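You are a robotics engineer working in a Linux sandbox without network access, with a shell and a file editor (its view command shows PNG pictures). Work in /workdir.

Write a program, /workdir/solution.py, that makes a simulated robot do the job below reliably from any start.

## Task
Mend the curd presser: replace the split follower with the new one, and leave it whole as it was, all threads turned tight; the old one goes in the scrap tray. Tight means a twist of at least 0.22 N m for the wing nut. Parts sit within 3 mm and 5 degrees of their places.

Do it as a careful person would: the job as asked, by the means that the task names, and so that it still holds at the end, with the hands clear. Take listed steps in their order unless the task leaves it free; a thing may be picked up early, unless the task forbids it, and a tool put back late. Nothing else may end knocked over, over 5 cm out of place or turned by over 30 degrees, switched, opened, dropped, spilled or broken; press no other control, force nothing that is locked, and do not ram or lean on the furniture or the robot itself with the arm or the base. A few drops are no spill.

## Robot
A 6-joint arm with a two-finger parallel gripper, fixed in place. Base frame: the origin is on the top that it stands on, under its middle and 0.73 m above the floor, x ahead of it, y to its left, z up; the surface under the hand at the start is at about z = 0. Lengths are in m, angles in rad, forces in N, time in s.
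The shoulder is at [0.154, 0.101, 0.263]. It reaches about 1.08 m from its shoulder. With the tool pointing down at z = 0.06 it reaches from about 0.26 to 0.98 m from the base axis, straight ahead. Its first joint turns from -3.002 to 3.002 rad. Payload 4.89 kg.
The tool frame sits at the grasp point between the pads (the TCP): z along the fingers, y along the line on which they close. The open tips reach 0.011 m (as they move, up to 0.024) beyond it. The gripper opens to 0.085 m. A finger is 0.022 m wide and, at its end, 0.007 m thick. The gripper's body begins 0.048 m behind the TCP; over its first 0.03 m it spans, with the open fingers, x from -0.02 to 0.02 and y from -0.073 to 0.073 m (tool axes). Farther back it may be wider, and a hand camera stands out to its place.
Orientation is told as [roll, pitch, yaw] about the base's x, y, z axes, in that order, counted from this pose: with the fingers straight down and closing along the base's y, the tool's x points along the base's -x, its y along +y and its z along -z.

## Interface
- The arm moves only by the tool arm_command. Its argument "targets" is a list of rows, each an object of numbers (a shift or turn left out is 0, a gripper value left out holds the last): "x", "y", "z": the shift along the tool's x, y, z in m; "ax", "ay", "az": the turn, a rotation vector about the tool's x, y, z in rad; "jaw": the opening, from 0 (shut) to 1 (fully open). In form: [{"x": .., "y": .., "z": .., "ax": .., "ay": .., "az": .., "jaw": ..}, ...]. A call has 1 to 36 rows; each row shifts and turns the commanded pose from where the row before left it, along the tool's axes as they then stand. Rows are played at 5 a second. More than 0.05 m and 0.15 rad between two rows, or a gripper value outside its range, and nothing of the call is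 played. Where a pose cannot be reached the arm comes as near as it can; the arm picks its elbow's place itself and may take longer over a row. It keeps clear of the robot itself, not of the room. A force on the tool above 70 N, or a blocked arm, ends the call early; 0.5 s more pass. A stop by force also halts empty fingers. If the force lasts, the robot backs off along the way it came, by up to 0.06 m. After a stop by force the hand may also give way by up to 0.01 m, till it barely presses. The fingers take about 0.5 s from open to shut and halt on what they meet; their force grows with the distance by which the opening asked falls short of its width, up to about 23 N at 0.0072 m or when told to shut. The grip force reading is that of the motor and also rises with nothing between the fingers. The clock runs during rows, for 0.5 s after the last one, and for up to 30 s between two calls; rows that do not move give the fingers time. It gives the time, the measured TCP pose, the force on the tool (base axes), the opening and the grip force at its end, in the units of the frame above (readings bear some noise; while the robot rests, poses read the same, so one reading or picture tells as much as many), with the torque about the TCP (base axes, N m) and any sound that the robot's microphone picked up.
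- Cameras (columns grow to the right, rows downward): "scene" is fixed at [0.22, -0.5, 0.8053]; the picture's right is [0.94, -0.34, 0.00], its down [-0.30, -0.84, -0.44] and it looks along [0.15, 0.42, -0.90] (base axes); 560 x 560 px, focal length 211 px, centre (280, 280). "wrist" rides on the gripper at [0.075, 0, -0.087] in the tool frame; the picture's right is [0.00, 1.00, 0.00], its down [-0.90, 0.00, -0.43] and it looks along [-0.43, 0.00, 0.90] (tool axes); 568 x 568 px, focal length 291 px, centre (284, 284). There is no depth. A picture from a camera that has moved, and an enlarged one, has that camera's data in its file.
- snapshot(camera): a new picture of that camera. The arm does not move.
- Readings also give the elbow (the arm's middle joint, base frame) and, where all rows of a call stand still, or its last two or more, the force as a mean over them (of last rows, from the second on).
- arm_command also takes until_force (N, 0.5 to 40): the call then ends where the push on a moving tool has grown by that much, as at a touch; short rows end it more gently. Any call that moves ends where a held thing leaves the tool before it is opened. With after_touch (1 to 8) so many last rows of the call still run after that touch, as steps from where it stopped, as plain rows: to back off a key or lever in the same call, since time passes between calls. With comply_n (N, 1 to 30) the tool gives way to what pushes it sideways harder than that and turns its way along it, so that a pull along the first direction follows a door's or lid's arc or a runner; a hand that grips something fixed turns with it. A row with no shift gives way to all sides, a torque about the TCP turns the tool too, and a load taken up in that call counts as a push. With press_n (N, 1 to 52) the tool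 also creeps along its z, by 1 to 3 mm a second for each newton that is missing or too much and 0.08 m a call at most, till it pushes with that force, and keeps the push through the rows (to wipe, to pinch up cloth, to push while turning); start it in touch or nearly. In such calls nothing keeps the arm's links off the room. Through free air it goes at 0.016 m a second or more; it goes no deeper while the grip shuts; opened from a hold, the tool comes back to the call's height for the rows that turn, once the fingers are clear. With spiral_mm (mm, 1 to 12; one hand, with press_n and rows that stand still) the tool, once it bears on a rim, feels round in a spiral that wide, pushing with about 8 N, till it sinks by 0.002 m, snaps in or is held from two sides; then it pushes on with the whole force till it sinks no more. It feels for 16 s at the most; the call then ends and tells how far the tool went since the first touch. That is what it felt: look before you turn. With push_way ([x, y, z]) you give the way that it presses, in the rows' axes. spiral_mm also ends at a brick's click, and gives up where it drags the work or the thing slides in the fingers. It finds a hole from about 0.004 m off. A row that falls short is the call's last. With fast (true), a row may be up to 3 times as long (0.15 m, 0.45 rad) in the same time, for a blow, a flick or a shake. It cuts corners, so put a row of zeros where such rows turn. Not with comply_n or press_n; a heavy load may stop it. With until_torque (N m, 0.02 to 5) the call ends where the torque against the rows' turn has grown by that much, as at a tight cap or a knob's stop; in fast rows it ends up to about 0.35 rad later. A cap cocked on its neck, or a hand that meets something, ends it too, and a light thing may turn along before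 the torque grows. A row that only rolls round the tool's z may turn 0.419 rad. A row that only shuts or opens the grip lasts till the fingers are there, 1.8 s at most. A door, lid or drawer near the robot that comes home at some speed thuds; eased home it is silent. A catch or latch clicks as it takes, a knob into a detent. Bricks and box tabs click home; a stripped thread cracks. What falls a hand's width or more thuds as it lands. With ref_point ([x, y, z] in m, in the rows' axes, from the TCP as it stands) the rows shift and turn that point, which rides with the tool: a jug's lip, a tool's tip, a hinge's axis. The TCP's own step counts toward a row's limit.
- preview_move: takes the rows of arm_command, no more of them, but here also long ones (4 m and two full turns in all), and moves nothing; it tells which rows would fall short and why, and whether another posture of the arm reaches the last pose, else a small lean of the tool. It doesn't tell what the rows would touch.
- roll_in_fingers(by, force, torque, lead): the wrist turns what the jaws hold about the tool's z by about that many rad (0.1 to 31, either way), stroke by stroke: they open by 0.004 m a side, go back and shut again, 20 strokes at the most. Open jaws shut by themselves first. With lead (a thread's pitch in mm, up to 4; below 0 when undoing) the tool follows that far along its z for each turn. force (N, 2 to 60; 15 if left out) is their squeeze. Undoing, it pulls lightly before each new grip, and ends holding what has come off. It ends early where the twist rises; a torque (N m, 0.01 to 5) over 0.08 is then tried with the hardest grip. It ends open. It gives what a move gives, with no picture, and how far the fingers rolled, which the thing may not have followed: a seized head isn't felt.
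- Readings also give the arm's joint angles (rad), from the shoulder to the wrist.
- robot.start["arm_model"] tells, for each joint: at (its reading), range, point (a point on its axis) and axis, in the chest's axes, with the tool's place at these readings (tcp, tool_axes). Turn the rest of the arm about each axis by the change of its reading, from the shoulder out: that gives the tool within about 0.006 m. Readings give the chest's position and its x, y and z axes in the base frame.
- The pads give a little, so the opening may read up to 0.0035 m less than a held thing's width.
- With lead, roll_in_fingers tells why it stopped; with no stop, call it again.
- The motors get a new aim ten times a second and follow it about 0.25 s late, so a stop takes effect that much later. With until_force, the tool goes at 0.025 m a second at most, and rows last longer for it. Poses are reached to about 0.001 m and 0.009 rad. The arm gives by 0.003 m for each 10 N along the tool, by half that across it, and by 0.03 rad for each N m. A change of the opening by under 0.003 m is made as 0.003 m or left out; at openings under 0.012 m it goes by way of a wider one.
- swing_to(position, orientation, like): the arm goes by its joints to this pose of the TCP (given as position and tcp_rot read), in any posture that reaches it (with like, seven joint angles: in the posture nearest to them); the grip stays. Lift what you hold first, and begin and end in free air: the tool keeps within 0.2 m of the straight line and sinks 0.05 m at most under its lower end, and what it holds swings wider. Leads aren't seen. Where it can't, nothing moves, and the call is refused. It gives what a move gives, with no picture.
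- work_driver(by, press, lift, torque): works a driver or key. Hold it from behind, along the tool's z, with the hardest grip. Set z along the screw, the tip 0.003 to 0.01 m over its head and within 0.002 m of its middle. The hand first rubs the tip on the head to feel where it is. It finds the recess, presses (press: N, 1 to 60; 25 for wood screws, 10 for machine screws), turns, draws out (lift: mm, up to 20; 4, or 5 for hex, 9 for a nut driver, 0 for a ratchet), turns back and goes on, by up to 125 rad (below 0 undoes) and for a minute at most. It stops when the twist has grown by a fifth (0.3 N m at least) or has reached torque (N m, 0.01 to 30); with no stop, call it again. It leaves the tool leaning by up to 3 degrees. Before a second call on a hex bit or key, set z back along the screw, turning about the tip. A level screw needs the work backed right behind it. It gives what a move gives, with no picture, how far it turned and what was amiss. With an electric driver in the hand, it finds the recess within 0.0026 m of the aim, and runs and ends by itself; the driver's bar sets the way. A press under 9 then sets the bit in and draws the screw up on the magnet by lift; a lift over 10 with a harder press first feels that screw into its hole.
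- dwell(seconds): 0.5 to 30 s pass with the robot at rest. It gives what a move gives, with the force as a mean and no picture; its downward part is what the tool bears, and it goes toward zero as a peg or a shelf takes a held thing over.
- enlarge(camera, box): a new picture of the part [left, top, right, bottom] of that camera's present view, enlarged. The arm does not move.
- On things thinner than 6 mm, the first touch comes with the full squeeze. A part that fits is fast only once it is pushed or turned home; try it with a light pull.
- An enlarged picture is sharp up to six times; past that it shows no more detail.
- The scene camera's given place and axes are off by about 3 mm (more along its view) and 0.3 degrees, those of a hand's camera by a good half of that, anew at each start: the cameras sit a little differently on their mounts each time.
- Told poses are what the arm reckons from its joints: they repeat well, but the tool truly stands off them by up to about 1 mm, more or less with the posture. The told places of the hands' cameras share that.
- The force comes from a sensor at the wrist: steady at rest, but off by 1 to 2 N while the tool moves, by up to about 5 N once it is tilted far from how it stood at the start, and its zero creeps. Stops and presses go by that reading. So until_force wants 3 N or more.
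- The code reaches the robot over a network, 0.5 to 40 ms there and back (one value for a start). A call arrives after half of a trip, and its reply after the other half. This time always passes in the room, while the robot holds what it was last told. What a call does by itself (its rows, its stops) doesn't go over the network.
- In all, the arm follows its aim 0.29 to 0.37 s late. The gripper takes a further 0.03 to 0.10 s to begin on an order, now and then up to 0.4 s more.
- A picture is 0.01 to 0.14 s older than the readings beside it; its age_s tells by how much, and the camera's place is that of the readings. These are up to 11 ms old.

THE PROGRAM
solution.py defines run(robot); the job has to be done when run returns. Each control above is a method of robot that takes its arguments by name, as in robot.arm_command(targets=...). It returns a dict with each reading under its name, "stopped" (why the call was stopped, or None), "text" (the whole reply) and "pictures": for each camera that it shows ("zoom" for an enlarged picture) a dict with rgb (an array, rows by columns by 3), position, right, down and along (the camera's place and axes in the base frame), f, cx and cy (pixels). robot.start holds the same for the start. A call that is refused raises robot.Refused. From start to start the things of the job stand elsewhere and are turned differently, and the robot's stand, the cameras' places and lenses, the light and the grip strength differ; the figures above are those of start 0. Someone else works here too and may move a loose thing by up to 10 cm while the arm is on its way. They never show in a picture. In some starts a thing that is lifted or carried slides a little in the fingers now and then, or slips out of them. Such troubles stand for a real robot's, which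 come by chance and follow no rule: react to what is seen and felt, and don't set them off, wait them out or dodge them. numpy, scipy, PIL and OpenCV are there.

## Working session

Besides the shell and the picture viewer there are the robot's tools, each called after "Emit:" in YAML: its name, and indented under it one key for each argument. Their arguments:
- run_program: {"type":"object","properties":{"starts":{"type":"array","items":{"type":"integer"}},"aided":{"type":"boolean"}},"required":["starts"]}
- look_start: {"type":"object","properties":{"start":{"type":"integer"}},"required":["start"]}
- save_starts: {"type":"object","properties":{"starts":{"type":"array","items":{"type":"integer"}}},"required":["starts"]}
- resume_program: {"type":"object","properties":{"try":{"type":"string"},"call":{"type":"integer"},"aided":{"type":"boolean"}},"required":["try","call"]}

Start 0 reads:
t: 0.0
position: [0.4481, -0.1798, 0.455]
tcp_rot: [0.0, -0.004, 0.0]
ft_force: [0.0, 0.0, 0.0]
torque: [0.0, 0.01, 0.0]
finger_gap: 0.0853
grasp_force: 0.0
joint angles: [-0.754, -0.204, 0.0, 1.73, 1.529, 1.569, -0.752]
elbow: [0.0021, 0.0639, 0.6789]
chest position: [0.0, 0.0, 0.2629]
chest axes: [[1.0, -0.0004, 0.0], [0.0004, 1.0, 0.0], [0.0, 0.0, 1.0]]
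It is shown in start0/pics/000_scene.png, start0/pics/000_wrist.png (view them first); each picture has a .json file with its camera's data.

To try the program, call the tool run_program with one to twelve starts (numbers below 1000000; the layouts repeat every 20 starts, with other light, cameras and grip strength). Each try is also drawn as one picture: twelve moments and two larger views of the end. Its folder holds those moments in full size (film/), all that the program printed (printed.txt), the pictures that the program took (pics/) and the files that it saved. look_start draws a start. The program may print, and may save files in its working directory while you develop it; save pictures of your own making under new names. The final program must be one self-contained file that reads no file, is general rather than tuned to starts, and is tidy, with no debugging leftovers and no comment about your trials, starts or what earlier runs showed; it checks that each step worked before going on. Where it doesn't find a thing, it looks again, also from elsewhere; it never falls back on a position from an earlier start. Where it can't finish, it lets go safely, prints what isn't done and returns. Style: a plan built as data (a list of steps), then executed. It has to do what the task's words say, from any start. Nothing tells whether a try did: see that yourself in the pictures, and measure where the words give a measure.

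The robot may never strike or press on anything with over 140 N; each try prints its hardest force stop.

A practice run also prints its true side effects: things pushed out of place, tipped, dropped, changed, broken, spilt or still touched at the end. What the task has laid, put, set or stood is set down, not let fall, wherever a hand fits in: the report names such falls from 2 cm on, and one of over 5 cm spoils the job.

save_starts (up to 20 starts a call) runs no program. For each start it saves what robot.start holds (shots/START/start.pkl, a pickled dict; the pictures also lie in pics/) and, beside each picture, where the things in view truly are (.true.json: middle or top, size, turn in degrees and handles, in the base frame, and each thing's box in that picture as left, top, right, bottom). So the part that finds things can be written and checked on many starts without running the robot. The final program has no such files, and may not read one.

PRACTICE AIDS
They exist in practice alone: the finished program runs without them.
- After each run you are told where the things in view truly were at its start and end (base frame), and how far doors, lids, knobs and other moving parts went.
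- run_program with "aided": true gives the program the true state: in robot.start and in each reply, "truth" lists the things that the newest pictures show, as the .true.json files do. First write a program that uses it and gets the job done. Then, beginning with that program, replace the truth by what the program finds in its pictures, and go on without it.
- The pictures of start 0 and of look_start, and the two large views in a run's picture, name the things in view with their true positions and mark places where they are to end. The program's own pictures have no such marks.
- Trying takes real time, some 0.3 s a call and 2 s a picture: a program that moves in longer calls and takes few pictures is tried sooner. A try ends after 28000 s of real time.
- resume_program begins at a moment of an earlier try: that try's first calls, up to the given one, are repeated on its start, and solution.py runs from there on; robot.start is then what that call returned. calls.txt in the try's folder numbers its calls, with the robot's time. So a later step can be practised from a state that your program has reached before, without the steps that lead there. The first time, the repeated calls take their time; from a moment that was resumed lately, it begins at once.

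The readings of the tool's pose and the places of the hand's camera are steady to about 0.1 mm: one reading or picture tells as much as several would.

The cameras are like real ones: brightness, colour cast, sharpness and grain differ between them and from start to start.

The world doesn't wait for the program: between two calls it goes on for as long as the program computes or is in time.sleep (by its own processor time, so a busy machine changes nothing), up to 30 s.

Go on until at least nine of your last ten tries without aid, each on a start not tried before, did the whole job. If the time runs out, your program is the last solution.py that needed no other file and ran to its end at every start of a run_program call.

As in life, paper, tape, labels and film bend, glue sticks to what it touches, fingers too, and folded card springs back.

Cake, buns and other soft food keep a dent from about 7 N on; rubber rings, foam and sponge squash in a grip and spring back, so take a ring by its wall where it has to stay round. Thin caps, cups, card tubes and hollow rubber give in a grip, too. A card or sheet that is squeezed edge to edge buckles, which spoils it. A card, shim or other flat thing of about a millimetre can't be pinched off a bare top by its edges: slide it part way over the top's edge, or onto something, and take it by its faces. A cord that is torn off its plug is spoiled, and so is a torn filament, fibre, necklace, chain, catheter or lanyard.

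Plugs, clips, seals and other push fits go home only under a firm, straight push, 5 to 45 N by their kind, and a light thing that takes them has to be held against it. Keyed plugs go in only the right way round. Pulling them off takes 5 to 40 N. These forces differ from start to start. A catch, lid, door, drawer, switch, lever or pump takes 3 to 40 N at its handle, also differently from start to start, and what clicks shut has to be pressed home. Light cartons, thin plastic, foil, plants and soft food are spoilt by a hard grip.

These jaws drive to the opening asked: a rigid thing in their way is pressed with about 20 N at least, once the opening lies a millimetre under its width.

```bash
cd /workdir; ls -laR . | head -50; cat start0/pics/*.json; nproc; free -g; python3 -V
```

```text
.:
total 16
drwxr-xr-x  4 agent agent 4096 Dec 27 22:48 .
drwxr-xr-x 22 root  root  4096 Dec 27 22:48 ..
drwxr-xr-x  2 agent agent 4096 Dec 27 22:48 pics
drwxr-xr-x  3 agent agent 4096 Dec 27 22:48 start0

./pics:
total 8
drwxr-xr-x 2 agent agent 4096 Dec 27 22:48 .
drwxr-xr-x 4 agent agent 4096 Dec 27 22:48 ..

./start0:
total 12
drwxr-xr-x 3 agent agent 4096 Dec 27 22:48 .
drwxr-xr-x 4 agent agent 4096 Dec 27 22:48 ..
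drwxr-xr-x 2 agent agent 4096 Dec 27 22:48 pics

./start0/pics:
total 816
drwxr-xr-x 2 agent agent   4096 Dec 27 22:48 .
drwxr-xr-x 3 agent agent   4096 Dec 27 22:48 ..
-rw-r--r-- 1 agent agent    193 Jan  1  1970 000_scene.json
-rw-r--r-- 1 agent agent 418737 Jan  1  1970 000_scene.png
-rw-r--r-- 1 agent agent    196 Jan  1  1970 000_wrist.json
-rw-r--r-- 1 agent agent 393532 Jan  1  1970 000_wrist.png
{"position": [0.22, -0.5, 0.8053], "right": [0.9407, -0.3391, 0.0], "down": [-0.3042, -0.8438, -0.4421], "along": [0.1499, 0.4159, -0.897], "f": 210.8, "cx": 280.0, "cy": 280.0, "age_s": 0.041}{"position": [0.3721, -0.1802, 0.5415], "right": [0.0008, 1.0, 0.0014], "down": [0.9012, -0.0014, 0.4333], "along": [0.4333, 0.0008, -0.9012], "f": 291.0, "cx": 284.0, "cy": 284.0, "age_s": 0.027}2
               total        used        free      shared  buff/cache   available
Mem:               3           0           3           0           0           3
Swap:              0           0           0
Python 3.13.15
```

View /workdir/start0/pics/000_scene.png

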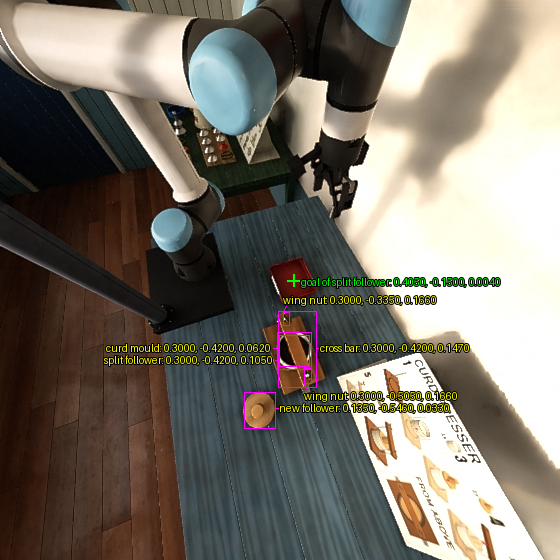

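View /workdir/start0/pics/000_wrist.png

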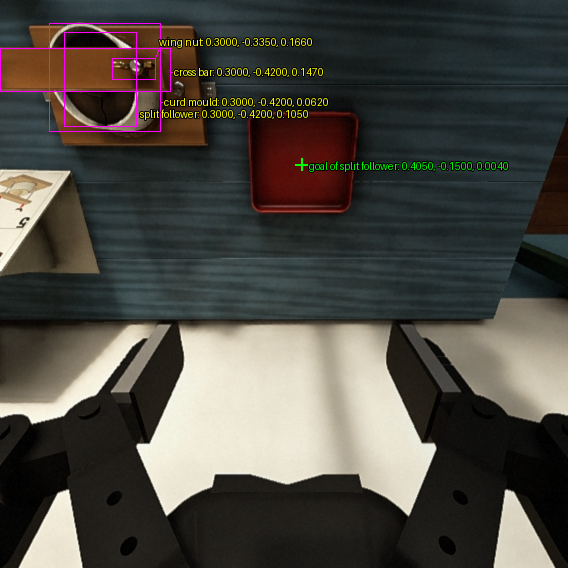

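Emit:
save_starts:
  starts: [0,1,2,3,4,5,6,7,8,9,10,11,12,13,14,15,16,17,18,19]

```text
shots/0: start.pkl, pics/000_scene.true.json, pics/000_wrist.true.json
shots/1: start.pkl, pics/000_scene.true.json, pics/000_wrist.true.json
shots/2: start.pkl, pics/000_scene.true.json, pics/000_wrist.true.json
shots/3: start.pkl, pics/000_scene.true.json, pics/000_wrist.true.json
shots/4: start.pkl, pics/000_scene.true.json, pics/000_wrist.true.json
shots/5: start.pkl, pics/000_scene.true.json, pics/000_wrist.true.json
shots/6: start.pkl, pics/000_scene.true.json, pics/000_wrist.true.json
shots/7: start.pkl, pics/000_scene.true.json, pics/000_wrist.true.json
shots/8: start.pkl, pics/000_scene.true.json, pics/000_wrist.true.json
shots/9: start.pkl, pics/000_scene.true.json, pics/000_wrist.true.json
shots/10: start.pkl, pics/000_scene.true.json, pics/000_wrist.true.json
shots/11: start.pkl, pics/000_scene.true.json, pics/000_wrist.true.json
shots/12: start.pkl, pics/000_scene.true.json, pics/000_wrist.true.json
shots/13: start.pkl, pics/000_scene.true.json, pics/000_wrist.true.json
shots/14: start.pkl, pics/000_scene.true.json, pics/000_wrist.true.json
shots/15: start.pkl, pics/000_scene.true.json, pics/000_wrist.true.json
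shots/16: start.pkl, pics/000_scene.true.json, pics/000_wrist.true.json
shots/17: start.pkl, pics/000_scene.true.json, pics/000_wrist.true.json
shots/18: start.pkl, pics/000_scene.true.json, pics/000_wrist.true.json
shots/19: start.pkl, pics/000_scene.true.json, pics/000_wrist.true.json
```

Emit:
look_start:
  start: 1

```text
t: 0.0
position: [0.4802, -0.3016, 0.4264]
tcp_rot: [-0.002, 0.0, 0.0]
ft_force: [0.0, -0.2, -0.1]
torque: [0.03, 0.01, 0.0]
finger_gap: 0.0853
grasp_force: 0.0
joint angles: [-0.885, 0.019, 0.0, 1.602, 1.621, 1.571, -0.883]
elbow: [0.07, -0.002, 0.688]
chest position: [-0.0, 0.0001, 0.263]
chest axes: [[1.0, 0.0, 0.0], [0.0, 1.0, 0.0], [0.0, 0.0, 1.0]]
pictures: runs/002_start1/pics/000_scene.png, runs/002_start1/pics/000_wrist.png
```

```bash
cd /workdir; ls -R shots/0 runs; cat shots/0/pics/*.true.json; python3 -c "
import pickle
d=pickle.load(open('shots/0/start.pkl','rb'))
for k,v in d.items():
    if k=='pictures':
        for c,p in v.items(): print(c,{a:(b if a!='rgb' else b.shape) for a,b in p.items()})
    else: print(k,repr(v))
"
```

```text
runs:
002_start1

runs/002_start1:
pics

runs/002_start1/pics:
000_scene.json
000_scene.png
000_wrist.json
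000_wrist.png

shots/0:
pics
start.pkl

shots/0/pics:
000_scene.json
000_scene.png
000_scene.true.json
000_wrist.json
000_wrist.png
000_wrist.true.json
{"time_s": 0.0, "things": [{"name": "curd mould", "centre": [0.3, -0.42, 0.062], "size": [0.11, 0.11, 0.075], "yaw": -90.0, "tilt": 0, "foot_top_z": [0.024, 0.099], "box": [277, 332, 311, 369]}, {"name": "new follower", "centre": [0.135, -0.546, 0.033], "size": [0.1, 0.1, 0.066], "yaw": -158.0, "tilt": 0, "foot_top_z": [0.0, 0.066], "box": [244, 392, 275, 428]}, {"name": "cross bar", "centre": [0.3, -0.42, 0.147], "size": [0.216, 0.036, 0.018], "yaw": -90.0, "tilt": 0, "foot_top_z": [0.138, 0.156], "box": [278, 311, 316, 387]}, {"name": "wing nut", "centre": [0.3, -0.335, 0.166], "size": [0.042, 0.018, 0.021], "yaw": -90.0, "tilt": 0, "foot_top_z": [0.156, 0.177], "box": [283, 312, 289, 325]}, {"name": "wing nut", "centre": [0.3, -0.505, 0.166], "size": [0.042, 0.018, 0.021], "yaw": -90.0, "tilt": 0, "foot_top_z": [0.156, 0.177], "box": [304, 368, 311, 383]}, {"name": "split follower", "centre": [0.3, -0.42, 0.105], "size": [0.1, 0.1, 0.066], "yaw": -90.0, "tilt": 0, "foot_top_z": [0.072, 0.138], "box": [279, 335, 309, 366]}, {"name": "scrap", "top": [0.405, -0.15, 0.004], "size": [0.164, 0.144], "yaw": -90.0}]}{"time_s": 0.0, "things": [{"name": "curd mould", "centre": [0.3, -0.42, 0.062], "size": [0.11, 0.11, 0.075], "yaw": -90.0, "tilt": 0, "foot_top_z": [0.024, 0.099], "box": [49, 23, 160, 131]}, {"name": "new follower", "centre": [0.135, -0.546, 0.033], "size": [0.1, 0.1, 0.066], "yaw": -158.0, "tilt": 0, "foot_top_z": [0.0, 0.066]}, {"name": "cross bar", "centre": [0.3, -0.42, 0.147], "size": [0.216, 0.036, 0.018], "yaw": -90.0, "tilt": 0, "foot_top_z": [0.138, 0.156], "box": [0, 48, 170, 91]}, {"name": "wing nut",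 "centre": [0.3, -0.335, 0.166], "size": [0.042, 0.018, 0.021], "yaw": -90.0, "tilt": 0, "foot_top_z": [0.156, 0.177], "box": [112, 58, 155, 79]}, {"name": "wing nut", "centre": [0.3, -0.505, 0.166], "size": [0.042, 0.018, 0.021], "yaw": -90.0, "tilt": 0, "foot_top_z": [0.156, 0.177]}, {"name": "split follower", "centre": [0.3, -0.42, 0.105], "size": [0.1, 0.1, 0.066], "yaw": -90.0, "tilt": 0, "foot_top_z": [0.072, 0.138], "box": [64, 32, 136, 126]}, {"name": "scrap", "top": [0.405, -0.15, 0.004], "size": [0.164, 0.144], "yaw": -90.0}]}stopped None
text 't: 0.0\nposition: [0.4481, -0.1798, 0.455]\ntcp_rot: [0.0, -0.004, 0.0]\nft_force: [0.0, 0.0, 0.0]\ntorque: [0.0, 0.01, 0.0]\nfinger_gap: 0.0853\ngrasp_force: 0.0\njoint angles: [-0.754, -0.204, 0.0, 1.73, 1.529, 1.569, -0.752]\nelbow: [0.0021, 0.0639, 0.6789]\nchest position: [0.0, 0.0, 0.2629]\nchest axes: [[1.0, -0.0004, 0.0], [0.0004, 1.0, 0.0], [0.0, 0.0, 1.0]]'
t 0.0
position [0.4481, -0.1798, 0.455]
tcp_rot [0.0, -0.004, 0.0]
ft_force [0.0, 0.0, 0.0]
torque [0.0, 0.01, 0.0]
finger_gap 0.0853
grasp_force 0.0
joint angles [-0.754, -0.204, 0.0, 1.73, 1.529, 1.569, -0.752]
elbow [0.0021, 0.0639, 0.6789]
chest position [0.0, 0.0, 0.2629]
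chest axes [[1.0, -0.0004, 0.0], [0.0004, 1.0, 0.0], [0.0, 0.0, 1.0]]
scene {'position': array([ 0.22  , -0.5   ,  0.8053]), 'right': array([ 0.9407, -0.3391,  0.    ]), 'down': array([-0.3042, -0.8438, -0.4421]), 'along': array([ 0.1499,  0.4159, -0.897 ]), 'f': 210.8, 'cx': 280.0, 'cy': 280.0, 'age_s': 0.041, 'rgb': (560, 560, 3)}
wrist {'position': array([ 0.3721, -0.1802,  0.5415]), 'right': array([8.0e-04, 1.0e+00, 1.4e-03]), 'down': array([ 0.9012, -0.0014,  0.4333]), 'along': array([ 4.333e-01,  8.000e-04, -9.012e-01]), 'f': 291.0, 'cx': 284.0, 'cy': 284.0, 'age_s': 0.027, 'rgb': (568, 568, 3)}
arm_model {'at': [-0.75328, -0.20403, 0.0, 1.73049, 1.52873, 1.56853, -0.75294], 'range': [[-2.96706, 2.96706], [-1.65806, 1.95477], [0.0, 0.0], [0.03491, 2.86234], [-1.15192, 4.76475], [-2.96706, 2.96706], [-3.05433, 3.05433]], 'point': [[0.06, 0.0, 0.0], [0.1544, 0.1007, 0.0], [0.1544, 0.1007, 0.0], [0.002, 0.064, 0.4162], [0.2876, -0.2039, 0.4336], [0.3745, -0.1112, 0.4336], [0.4478, -0.1796, 0.3338]], 'axis': [[0.0, 0.0, 1.0], [0.684, 0.7294, 0.0], [0.0, 0.0, 0.0], [0.684, 0.7294, 0.0], [-0.684, -0.7294, 0.0], [-0.7294, 0.684, -0.0023], [0.0032, 0.0001, -1.0]], 'slides': [False, False, False, False, False, False, False], 'tcp': [0.4482, -0.1796, 0.1918], 'tool_axes': [[-1.0, 0.0004, -0.0032], [0.0004, 1.0, 0.0001], [0.0032, 0.0001, -1.0]]}
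```

View /workdir/runs/002_start1/pics/000_scene.png

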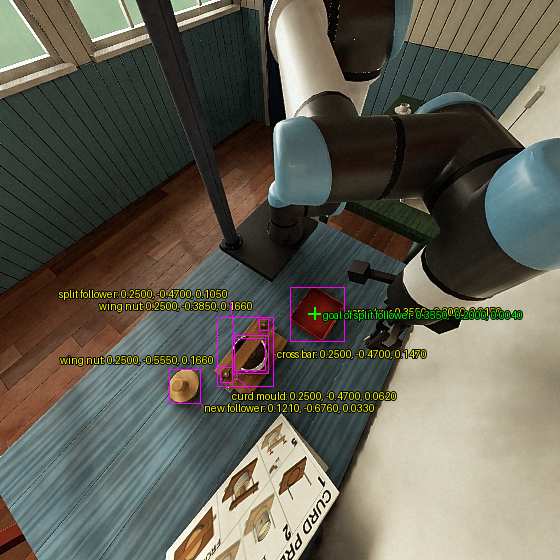

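View /workdir/runs/002_start1/pics/000_wrist.png

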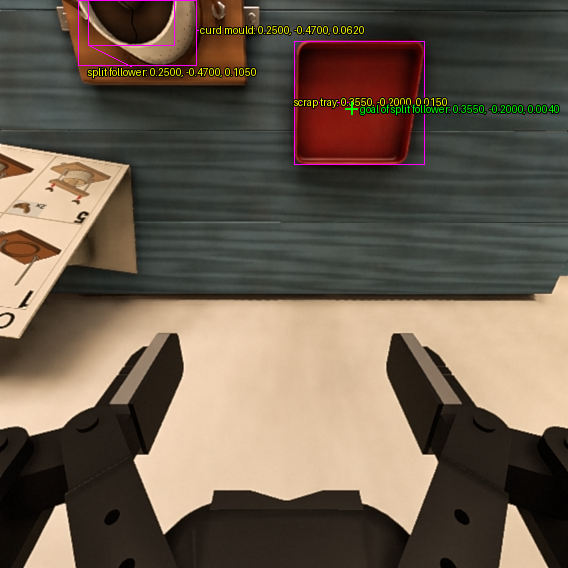

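```bash
cd /workdir; python3 -c "
import pickle,json
for s in range(20):
    d=pickle.load(open(f'shots/{s}/start.pkl','rb'))
    t=json.load(open(f'shots/{s}/pics/000_scene.true.json'))
    print(s,d['position'],d['tcp_rot'],'cam',d['pictures']['scene']['position'],d['pictures']['scene']['f'],d['pictures']['scene']['rgb'].shape,d['pictures']['wrist']['f'],d['pictures']['wrist']['rgb'].shape)
    for th in t['things']:
        print('    ',th['name'],th.get('centre',th.get('top')),th['size'],th['yaw'],th.get('box'))
"
python3 -c "
from PIL import Image
for cam in ['scene','wrist']:
  for k in range(2):
    W=Image.new('RGB',(4*480,3*480))
    for i in range(10):
        im=Image.open(f'/workdir/shots/{k*10+i}/pics/000_{cam}.png').resize((480,480))
        W.paste(im,((i%4)*480,(i//4)*480))
    W.save(f'/tmp/m_{cam}{k}.png')
"
```

```text
0 [0.4481, -0.1798, 0.455] [0.0, -0.004, 0.0] cam [ 0.22   -0.5     0.8053] 210.8 (560, 560, 3) 291.0 (568, 568, 3)
     curd mould [0.3, -0.42, 0.062] [0.11, 0.11, 0.075] -90.0 [277, 332, 311, 369]
     new follower [0.135, -0.546, 0.033] [0.1, 0.1, 0.066] -158.0 [244, 392, 275, 428]
     cross bar [0.3, -0.42, 0.147] [0.216, 0.036, 0.018] -90.0 [278, 311, 316, 387]
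     wing nut [0.3, -0.335, 0.166] [0.042, 0.018, 0.021] -90.0 [283, 312, 289, 325]
     wing nut [0.3, -0.505, 0.166] [0.042, 0.018, 0.021] -90.0 [304, 368, 311, 383]
     split follower [0.3, -0.42, 0.105] [0.1, 0.1, 0.066] -90.0 [279, 335, 309, 366]
     scrap [0.405, -0.15, 0.004] [0.164, 0.144] -90.0 None
1 [0.4802, -0.3016, 0.4264] [-0.002, 0.0, 0.0] cam [ 0.4    -0.5     0.8053] 211.1 (560, 560, 3) 291.0 (568, 568, 3)
     curd mould [0.25, -0.47, 0.062] [0.11, 0.11, 0.075] -90.0 [232, 335, 268, 373]
     new follower [0.121, -0.676, 0.033] [0.1, 0.1, 0.066] 158.0 [169, 369, 200, 403]
     cross bar [0.25, -0.47, 0.147] [0.216, 0.036, 0.018] -90.0 [217, 317, 273, 386]
     wing nut [0.25, -0.385, 0.166] [0.042, 0.018, 0.021] -90.0 [259, 319, 268, 330]
     wing nut [0.25, -0.555, 0.166] [0.042, 0.018, 0.021] -90.0 [220, 367, 232, 382]
     split follower [0.25, -0.47, 0.105] [0.1, 0.1, 0.066] -90.0 [234, 338, 265, 370]
     scrap [0.355, -0.2, 0.004] [0.164, 0.144] -90.0 None
     scrap tray [0.355, -0.2, 0.015] [0.17, 0.15, 0.03] -90.0 [290, 287, 344, 341]
2 [0.4505, -0.2979, 0.382] [0.0, 0.0, 0.0] cam [ 0.22   -0.65    0.8053] 210.8 (560, 560, 3) 291.0 (568, 568, 3)
     curd mould [0.2, -0.57, 0.062] [0.11, 0.11, 0.075] -90.0 [247, 308, 281, 342]
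     new follower [0.178, -0.83, 0.033] [0.1, 0.1, 0.066] 125.0 [278, 383, 307, 417]
     cross bar [0.2, -0.57, 0.147] [0.216, 0.036, 0.018] -90.0 [243, 289, 284, 359]
     wing nut [0.2, -0.485, 0.166] [0.042, 0.018, 0.021] -90.0 [247, 291, 254, 303]
     wing nut [0.2, -0.655, 0.166] [0.042, 0.018, 0.021] -90.0 [271, 342, 278, 356]
     split follower [0.2, -0.57, 0.105] [0.1, 0.1, 0.066] -90.0 [249, 310, 279, 340]
     scrap [0.305, -0.3, 0.004] [0.164, 0.144] -90.0 None
     scrap tray [0.305, -0.3, 0.015] [0.17, 0.15, 0.03] -90.0 [236, 230, 285, 279]
3 [0.3659, -0.3549, 0.4374] [0.0, 0.002, 0.0] cam [ 0.22   -0.65    0.8053] 269.7 (560, 560, 3) 291.0 (568, 568, 3)
     curd mould [0.25, -0.42, 0.062] [0.11, 0.11, 0.075] -90.0 [217, 289, 259, 334]
     new follower [0.23, -0.65, 0.033] [0.1, 0.1, 0.066] 169.0 [264, 367, 300, 406]
     cross bar [0.25, -0.42, 0.147] [0.216, 0.036, 0.018] -90.0 [205, 267, 265, 342]
     wing nut [0.25, -0.335, 0.166] [0.042, 0.018, 0.021] -90.0 [209, 268, 219, 282]
     wing nut [0.25, -0.505, 0.166] [0.042, 0.018, 0.021] -90.0 [247, 320, 258, 335]
     split follower [0.25, -0.42, 0.105] [0.1, 0.1, 0.066] -90.0 [220, 293, 256, 327]
     scrap [0.355, -0.15, 0.004] [0.164, 0.144] -90.0 None
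4 [0.3424, -0.3298, 0.3744] [0.0, -0.002, -0.002] cam [ 0.4    -0.5     0.8053] 245.9 (560, 560, 3) 291.0 (568, 568, 3)
     curd mould [0.3, -0.52, 0.062] [0.11, 0.11, 0.075] -90.0 [239, 308, 278, 349]
     new follower [0.205, -0.75, 0.033] [0.1, 0.1, 0.066] 0.0 [165, 322, 198, 354]
     cross bar [0.3, -0.52, 0.147] [0.216, 0.036, 0.018] -90.0 [215, 301, 295, 352]
     wing nut [0.3, -0.435, 0.166] [0.042, 0.018, 0.021] -90.0 [278, 304, 292, 313]
     wing nut [0.3, -0.605, 0.166] [0.042, 0.018, 0.021] -90.0 [217, 336, 233, 345]
     split follower [0.3, -0.52, 0.105] [0.1, 0.1, 0.066] -90.0 [242, 311, 276, 346]
     scrap [0.405, -0.25, 0.004] [0.164, 0.144] -90.0 None
     scrap tray [0.405, -0.25, 0.015] [0.17, 0.15, 0.03] -90.0 [317, 288, 387, 353]
5 [0.5775, -0.2232, 0.3996] [0.0, 0.002, -0.002] cam [ 0.05   -0.5     0.6453] 229.3 (560, 560, 3) 291.0 (568, 568, 3)
     curd mould [0.3, -0.52, 0.062] [0.11, 0.11, 0.075] -90.0 [260, 347, 305, 401]
     new follower [0.217, -0.822, 0.033] [0.1, 0.1, 0.066] -50.0 [382, 386, 426, 431]
     cross bar [0.3, -0.52, 0.147] [0.216, 0.036, 0.018] -90.0 [235, 346, 331, 370]
     wing nut [0.3, -0.435, 0.166] [0.042, 0.018, 0.021] -90.0 [235, 352, 254, 362]
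     wing nut [0.3, -0.605, 0.166] [0.042, 0.018, 0.021] -90.0 [311, 348, 330, 357]
     split follower [0.3, -0.52, 0.105] [0.1, 0.1, 0.066] -90.0 [263, 366, 303, 389]
     scrap [0.405, -0.25, 0.004] [0.164, 0.144] -90.0 None
     scrap tray [0.405, -0.25, 0.015] [0.17, 0.15, 0.03] -90.0 [152, 326, 221, 379]
6 [0.5982, 0.0341, 0.3959] [0.0, -0.002, 0.0] cam [ 0.4    -0.65    0.8053] 217.6 (560, 560, 3) 291.0 (568, 568, 3)
     curd mould [0.57, 0.2, 0.062] [0.11, 0.11, 0.075] 0.0 [331, 229, 357, 252]
     new follower [0.811, 0.202, 0.033] [0.1, 0.1, 0.066] -72.0 [379, 242, 400, 261]
     cross bar [0.57, 0.2, 0.147] [0.216, 0.036, 0.018] 0.0 [324, 219, 373, 232]
     wing nut [0.485, 0.2, 0.166] [0.042, 0.018, 0.021] 0.0 None
     wing nut [0.655, 0.2, 0.166] [0.042, 0.018, 0.021] 0.0 None
     split follower [0.57, 0.2, 0.105] [0.1, 0.1, 0.066] 0.0 [335, 229, 355, 241]
     scrap [0.3, 0.305, 0.004] [0.164, 0.144] 0.0 None
7 [0.3748, -0.2539, 0.3746] [0.0, 0.0, 0.0] cam [ 0.4    -0.65    0.8053] 285.6 (560, 560, 3) 291.0 (568, 568, 3)
     curd mould [0.25, -0.52, 0.062] [0.11, 0.11, 0.075] -90.0 [232, 296, 275, 344]
     new follower [0.225, -0.781, 0.033] [0.1, 0.1, 0.066] 170.0 [172, 385, 212, 428]
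     cross bar [0.25, -0.52, 0.147] [0.216, 0.036, 0.018] -90.0 [219, 272, 281, 356]
     wing nut [0.25, -0.435, 0.166] [0.042, 0.018, 0.021] -90.0 [265, 272, 275, 287]
     wing nut [0.25, -0.605, 0.166] [0.042, 0.018, 0.021] -90.0 [224, 332, 236, 349]
     split follower [0.25, -0.52, 0.105] [0.1, 0.1, 0.066] -90.0 [234, 301, 273, 337]
     scrap [0.355, -0.25, 0.004] [0.164, 0.144] -90.0 None
     scrap tray [0.355, -0.25, 0.015] [0.17, 0.15, 0.03] -90.0 [299, 235, 366, 301]
8 [0.0252, -0.4799, 0.3819] [0.0, 0.0, 0.0] cam [ 0.4    -0.5     0.8053] 266.5 (560, 560, 3) 291.0 (568, 568, 3)
     curd mould [0.3, -0.52, 0.062] [0.11, 0.11, 0.075] -90.0 [257, 323, 298, 368]
     new follower [0.296, -0.768, 0.033] [0.1, 0.1, 0.066] -22.0 [179, 318, 214, 353]
     cross bar [0.3, -0.52, 0.147] [0.216, 0.036, 0.018] -90.0 [233, 327, 324, 356]
     wing nut [0.3, -0.435, 0.166] [0.042, 0.018, 0.021] -90.0 [305, 342, 324, 350]
     wing nut [0.3, -0.605, 0.166] [0.042, 0.018, 0.021] -90.0 [234, 332, 252, 339]
     split follower [0.3, -0.52, 0.105] [0.1, 0.1, 0.066] -90.0 [260, 326, 296, 365]
     scrap [0.405, -0.25, 0.004] [0.164, 0.144] -90.0 None
9 [-0.1974, -0.7503, 0.3632] [0.0, 0.0, -0.002] cam [ 0.4    -0.5     0.8053] 206.1 (560, 560, 3) 291.0 (568, 568, 3)
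     curd mould [0.25, -0.52, 0.062] [0.11, 0.11, 0.075] -90.0 [275, 325, 306, 361]
     new follower [0.167, -0.843, 0.033] [0.1, 0.1, 0.066] 116.0 [212, 286, 237, 309]
     cross bar [0.25, -0.52, 0.147] [0.216, 0.036, 0.018] -90.0 [258, 319, 327, 357]
     wing nut [0.25, -0.435, 0.166] [0.042, 0.018, 0.021] -90.0 [312, 343, 326, 350]
     wing nut [0.25, -0.605, 0.166] [0.042, 0.018, 0.021] -90.0 [260, 322, 273, 330]
     split follower [0.25, -0.52, 0.105] [0.1, 0.1, 0.066] -90.0 [276, 327, 304, 357]
     scrap [0.355, -0.25, 0.004] [0.164, 0.144] -90.0 None
10 [0.4362, -0.1672, 0.3981] [0.002, -0.003, -0.002] cam [ 0.22   -0.5     0.8053] 187.7 (560, 560, 3) 291.0 (568, 568, 3)
     curd mould [0.25, -0.52, 0.062] [0.11, 0.11, 0.075] -90.0 [275, 299, 304, 329]
     new follower [0.255, -0.801, 0.033] [0.1, 0.1, 0.066] 163.0 [332, 343, 358, 370]
     cross bar [0.25, -0.52, 0.147] [0.216, 0.036, 0.018] -90.0 [263, 291, 319, 337]
     wing nut [0.25, -0.605, 0.166] [0.042, 0.018, 0.021] -90.0 [306, 325, 317, 334]
     split follower [0.25, -0.52, 0.105] [0.1, 0.1, 0.066] -90.0 [276, 301, 303, 327]
     scrap [0.355, -0.25, 0.004] [0.164, 0.144] -90.0 None
     scrap tray [0.355, -0.25, 0.015] [0.17, 0.15, 0.03] -90.0 [229, 234, 278, 281]
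11 [0.5445, -0.1333, 0.4548] [-0.002, -0.002, -0.002] cam [ 0.22   -0.5     0.8052] 187.7 (560, 560, 3) 291.0 (568, 568, 3)
     curd mould [0.25, -0.42, 0.062] [0.11, 0.11, 0.075] -90.0 [254, 339, 286, 373]
     new follower [0.248, -0.658, 0.033] [0.1, 0.1, 0.066] -62.0 [303, 393, 332, 427]
     cross bar [0.25, -0.42, 0.147] [0.216, 0.036, 0.018] -90.0 [244, 326, 297, 384]
     wing nut [0.25, -0.505, 0.166] [0.042, 0.018, 0.021] -90.0 [283, 368, 294, 379]
     split follower [0.25, -0.42, 0.105] [0.1, 0.1, 0.066] -90.0 [256, 341, 284, 371]
     scrap [0.355, -0.15, 0.004] [0.164, 0.144] -90.0 None
12 [0.4451, -0.3238, 0.4535] [0.0, 0.0, 0.0] cam [ 0.221  -0.5     0.8031] 269.3 (560, 560, 3) 291.0 (568, 568, 3)
     curd mould [0.3, -0.52, 0.062] [0.11, 0.11, 0.075] -90.0 [267, 347, 310, 394]
     new follower [0.326, -0.786, 0.033] [0.1, 0.1, 0.066] -83.0 [362, 349, 399, 386]
     cross bar [0.3, -0.52, 0.147] [0.216, 0.036, 0.018] -90.0 [243, 357, 336, 377]
     wing nut [0.3, -0.435, 0.166] [0.042, 0.018, 0.021] -90.0 [244, 361, 262, 369]
     wing nut [0.3, -0.605, 0.166] [0.042, 0.018, 0.021] -90.0 [317, 364, 336, 372]
     split follower [0.3, -0.52, 0.105] [0.1, 0.1, 0.066] -90.0 [269, 350, 307, 391]
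     scrap [0.405, -0.25, 0.004] [0.164, 0.144] -90.0 None
13 [0.1748, -0.4386, 0.3936] [0.0, 0.0, 0.0] cam [ 0.22   -0.65    0.8053] 237.0 (560, 560, 3) 291.0 (568, 568, 3)
     curd mould [0.25, -0.57, 0.062] [0.11, 0.11, 0.075] -90.0 [285, 320, 324, 359]
     new follower [0.195, -0.875, 0.033] [0.1, 0.1, 0.066] -162.0 [215, 400, 249, 438]
     cross bar [0.25, -0.57, 0.147] [0.216, 0.036, 0.018] -90.0 [279, 301, 333, 378]
     wing nut [0.25, -0.485, 0.166] [0.042, 0.018, 0.021] -90.0 [319, 304, 328, 317]
     wing nut [0.25, -0.655, 0.166] [0.042, 0.018, 0.021] -90.0 [285, 358, 295, 374]
     split follower [0.25, -0.57, 0.105] [0.1, 0.1, 0.066] -90.0 [287, 323, 321, 357]
     scrap [0.355, -0.3, 0.004] [0.164, 0.144] -90.0 None
     scrap tray [0.355, -0.3, 0.015] [0.17, 0.15, 0.03] -90.0 [339, 261, 400, 323]
14 [0.5433, -0.1665, 0.4415] [0.0, 0.0, 0.0] cam [ 0.22   -0.65    0.8053] 187.7 (560, 560, 3) 291.0 (568, 568, 3)
     curd mould [0.3, -0.52, 0.062] [0.11, 0.11, 0.075] -90.0 [252, 329, 282, 363]
     new follower [0.259, -0.803, 0.033] [0.1, 0.1, 0.066] 82.0 [307, 395, 337, 430]
     cross bar [0.3, -0.52, 0.147] [0.216, 0.036, 0.018] -90.0 [239, 318, 294, 368]
     wing nut [0.3, -0.605, 0.166] [0.042, 0.018, 0.021] -90.0 [280, 352, 291, 362]
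     split follower [0.3, -0.52, 0.105] [0.1, 0.1, 0.066] -90.0 [253, 332, 280, 359]
     scrap [0.405, -0.25, 0.004] [0.164, 0.144] -90.0 None
15 [-0.1398, -0.7633, 0.3345] [0.0, 0.0, -0.002] cam [ 0.22   -0.5     0.8053] 215.2 (560, 560, 3) 291.0 (568, 568, 3)
     curd mould [0.2, -0.57, 0.062] [0.11, 0.11, 0.075] -90.0 [257, 301, 291, 336]
     new follower [0.117, -0.785, 0.033] [0.1, 0.1, 0.066] 59.0 [251, 250, 276, 275]
     cross bar [0.2, -0.57, 0.147] [0.216, 0.036, 0.018] -90.0 [250, 284, 298, 352]
     wing nut [0.2, -0.485, 0.166] [0.042, 0.018, 0.021] -90.0 [285, 335, 294, 348]
     wing nut [0.2, -0.655, 0.166] [0.042, 0.018, 0.021] -90.0 [254, 285, 262, 298]
     split follower [0.2, -0.57, 0.105] [0.1, 0.1, 0.066] -90.0 [259, 304, 289, 334]
     scrap [0.305, -0.3, 0.004] [0.164, 0.144] -90.0 None
16 [0.0836, -0.4783, 0.4299] [0.0, 0.0, 0.0] cam [ 0.4    -0.5     0.8053] 268.4 (560, 560, 3) 291.0 (568, 568, 3)
     curd mould [0.3, -0.47, 0.062] [0.11, 0.11, 0.075] -90.0 [250, 316, 292, 360]
     new follower [0.22, -0.672, 0.033] [0.1, 0.1, 0.066] 91.0 [180, 334, 215, 369]
     cross bar [0.3, -0.47, 0.147] [0.216, 0.036, 0.018] -90.0 [227, 306, 312, 363]
     wing nut [0.3, -0.385, 0.166] [0.042, 0.018, 0.021] -90.0 [293, 310, 308, 320]
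     wing nut [0.3, -0.555, 0.166] [0.042, 0.018, 0.021] -90.0 [229, 345, 246, 355]
     split follower [0.3, -0.47, 0.105] [0.1, 0.1, 0.066] -90.0 [253, 319, 290, 357]
     scrap [0.405, -0.2, 0.004] [0.164, 0.144] -90.0 None
17 [-0.205, -0.7483, 0.4524] [0.0, 0.0, 0.0] cam [ 0.22   -0.65    0.8053] 250.3 (560, 560, 3) 291.0 (568, 568, 3)
     curd mould [0.2, -0.57, 0.062] [0.11, 0.11, 0.075] -90.0 [286, 366, 328, 412]
     new follower [0.152, -0.817, 0.033] [0.1, 0.1, 0.066] -51.0 [199, 385, 235, 424]
     cross bar [0.2, -0.57, 0.147] [0.216, 0.036, 0.018] -90.0 [264, 364, 353, 411]
     wing nut [0.2, -0.485, 0.166] [0.042, 0.018, 0.021] -90.0 [335, 370, 351, 378]
     wing nut [0.2, -0.655, 0.166] [0.042, 0.018, 0.021] -90.0 [267, 395, 284, 404]
     split follower [0.2, -0.57, 0.105] [0.1, 0.1, 0.066] -90.0 [288, 369, 325, 410]
     scrap [0.305, -0.3, 0.004] [0.164, 0.144] -90.0 None
18 [0.4027, -0.4298, 0.4051] [0.0, 0.0, 0.0] cam [ 0.4    -0.65    0.8052] 288.0 (560, 560, 3) 291.0 (568, 568, 3)
     curd mould [0.3, -0.52, 0.062] [0.11, 0.11, 0.075] -90.0 [266, 322, 311, 371]
     new follower [0.161, -0.732, 0.033] [0.1, 0.1, 0.066] 147.0 [175, 349, 214, 388]
     cross bar [0.3, -0.52, 0.147] [0.216, 0.036, 0.018] -90.0 [249, 302, 327, 378]
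     wing nut [0.3, -0.435, 0.166] [0.042, 0.018, 0.021] -90.0 [309, 304, 322, 318]
     wing nut [0.3, -0.605, 0.166] [0.042, 0.018, 0.021] -90.0 [254, 356, 269, 371]
     split follower [0.3, -0.52, 0.105] [0.1, 0.1, 0.066] -90.0 [269, 325, 308, 365]
     scrap [0.405, -0.25, 0.004] [0.164, 0.144] -90.0 None
     scrap tray [0.405, -0.25, 0.015] [0.17, 0.15, 0.03] -90.0 [342, 276, 418, 349]
19 [0.1673, -0.4768, 0.4356] [0.0, 0.0, -0.002] cam [ 0.4    -0.65    0.8053] 283.4 (560, 560, 3) 291.0 (568, 568, 3)
     curd mould [0.3, -0.52, 0.062] [0.11, 0.11, 0.075] -90.0 [268, 324, 312, 372]
     new follower [0.187, -0.71, 0.033] [0.1, 0.1, 0.066] -114.0 [191, 353, 229, 392]
     cross bar [0.3, -0.52, 0.147] [0.216, 0.036, 0.018] -90.0 [251, 304, 327, 380]
     wing nut [0.3, -0.435, 0.166] [0.042, 0.018, 0.021] -90.0 [310, 307, 323, 320]
     wing nut [0.3, -0.605, 0.166] [0.042, 0.018, 0.021] -90.0 [256, 357, 271, 372]
     split follower [0.3, -0.52, 0.105] [0.1, 0.1, 0.066] -90.0 [270, 328, 309, 366]
     scrap [0.405, -0.25, 0.004] [0.164, 0.144] -90.0 None
```

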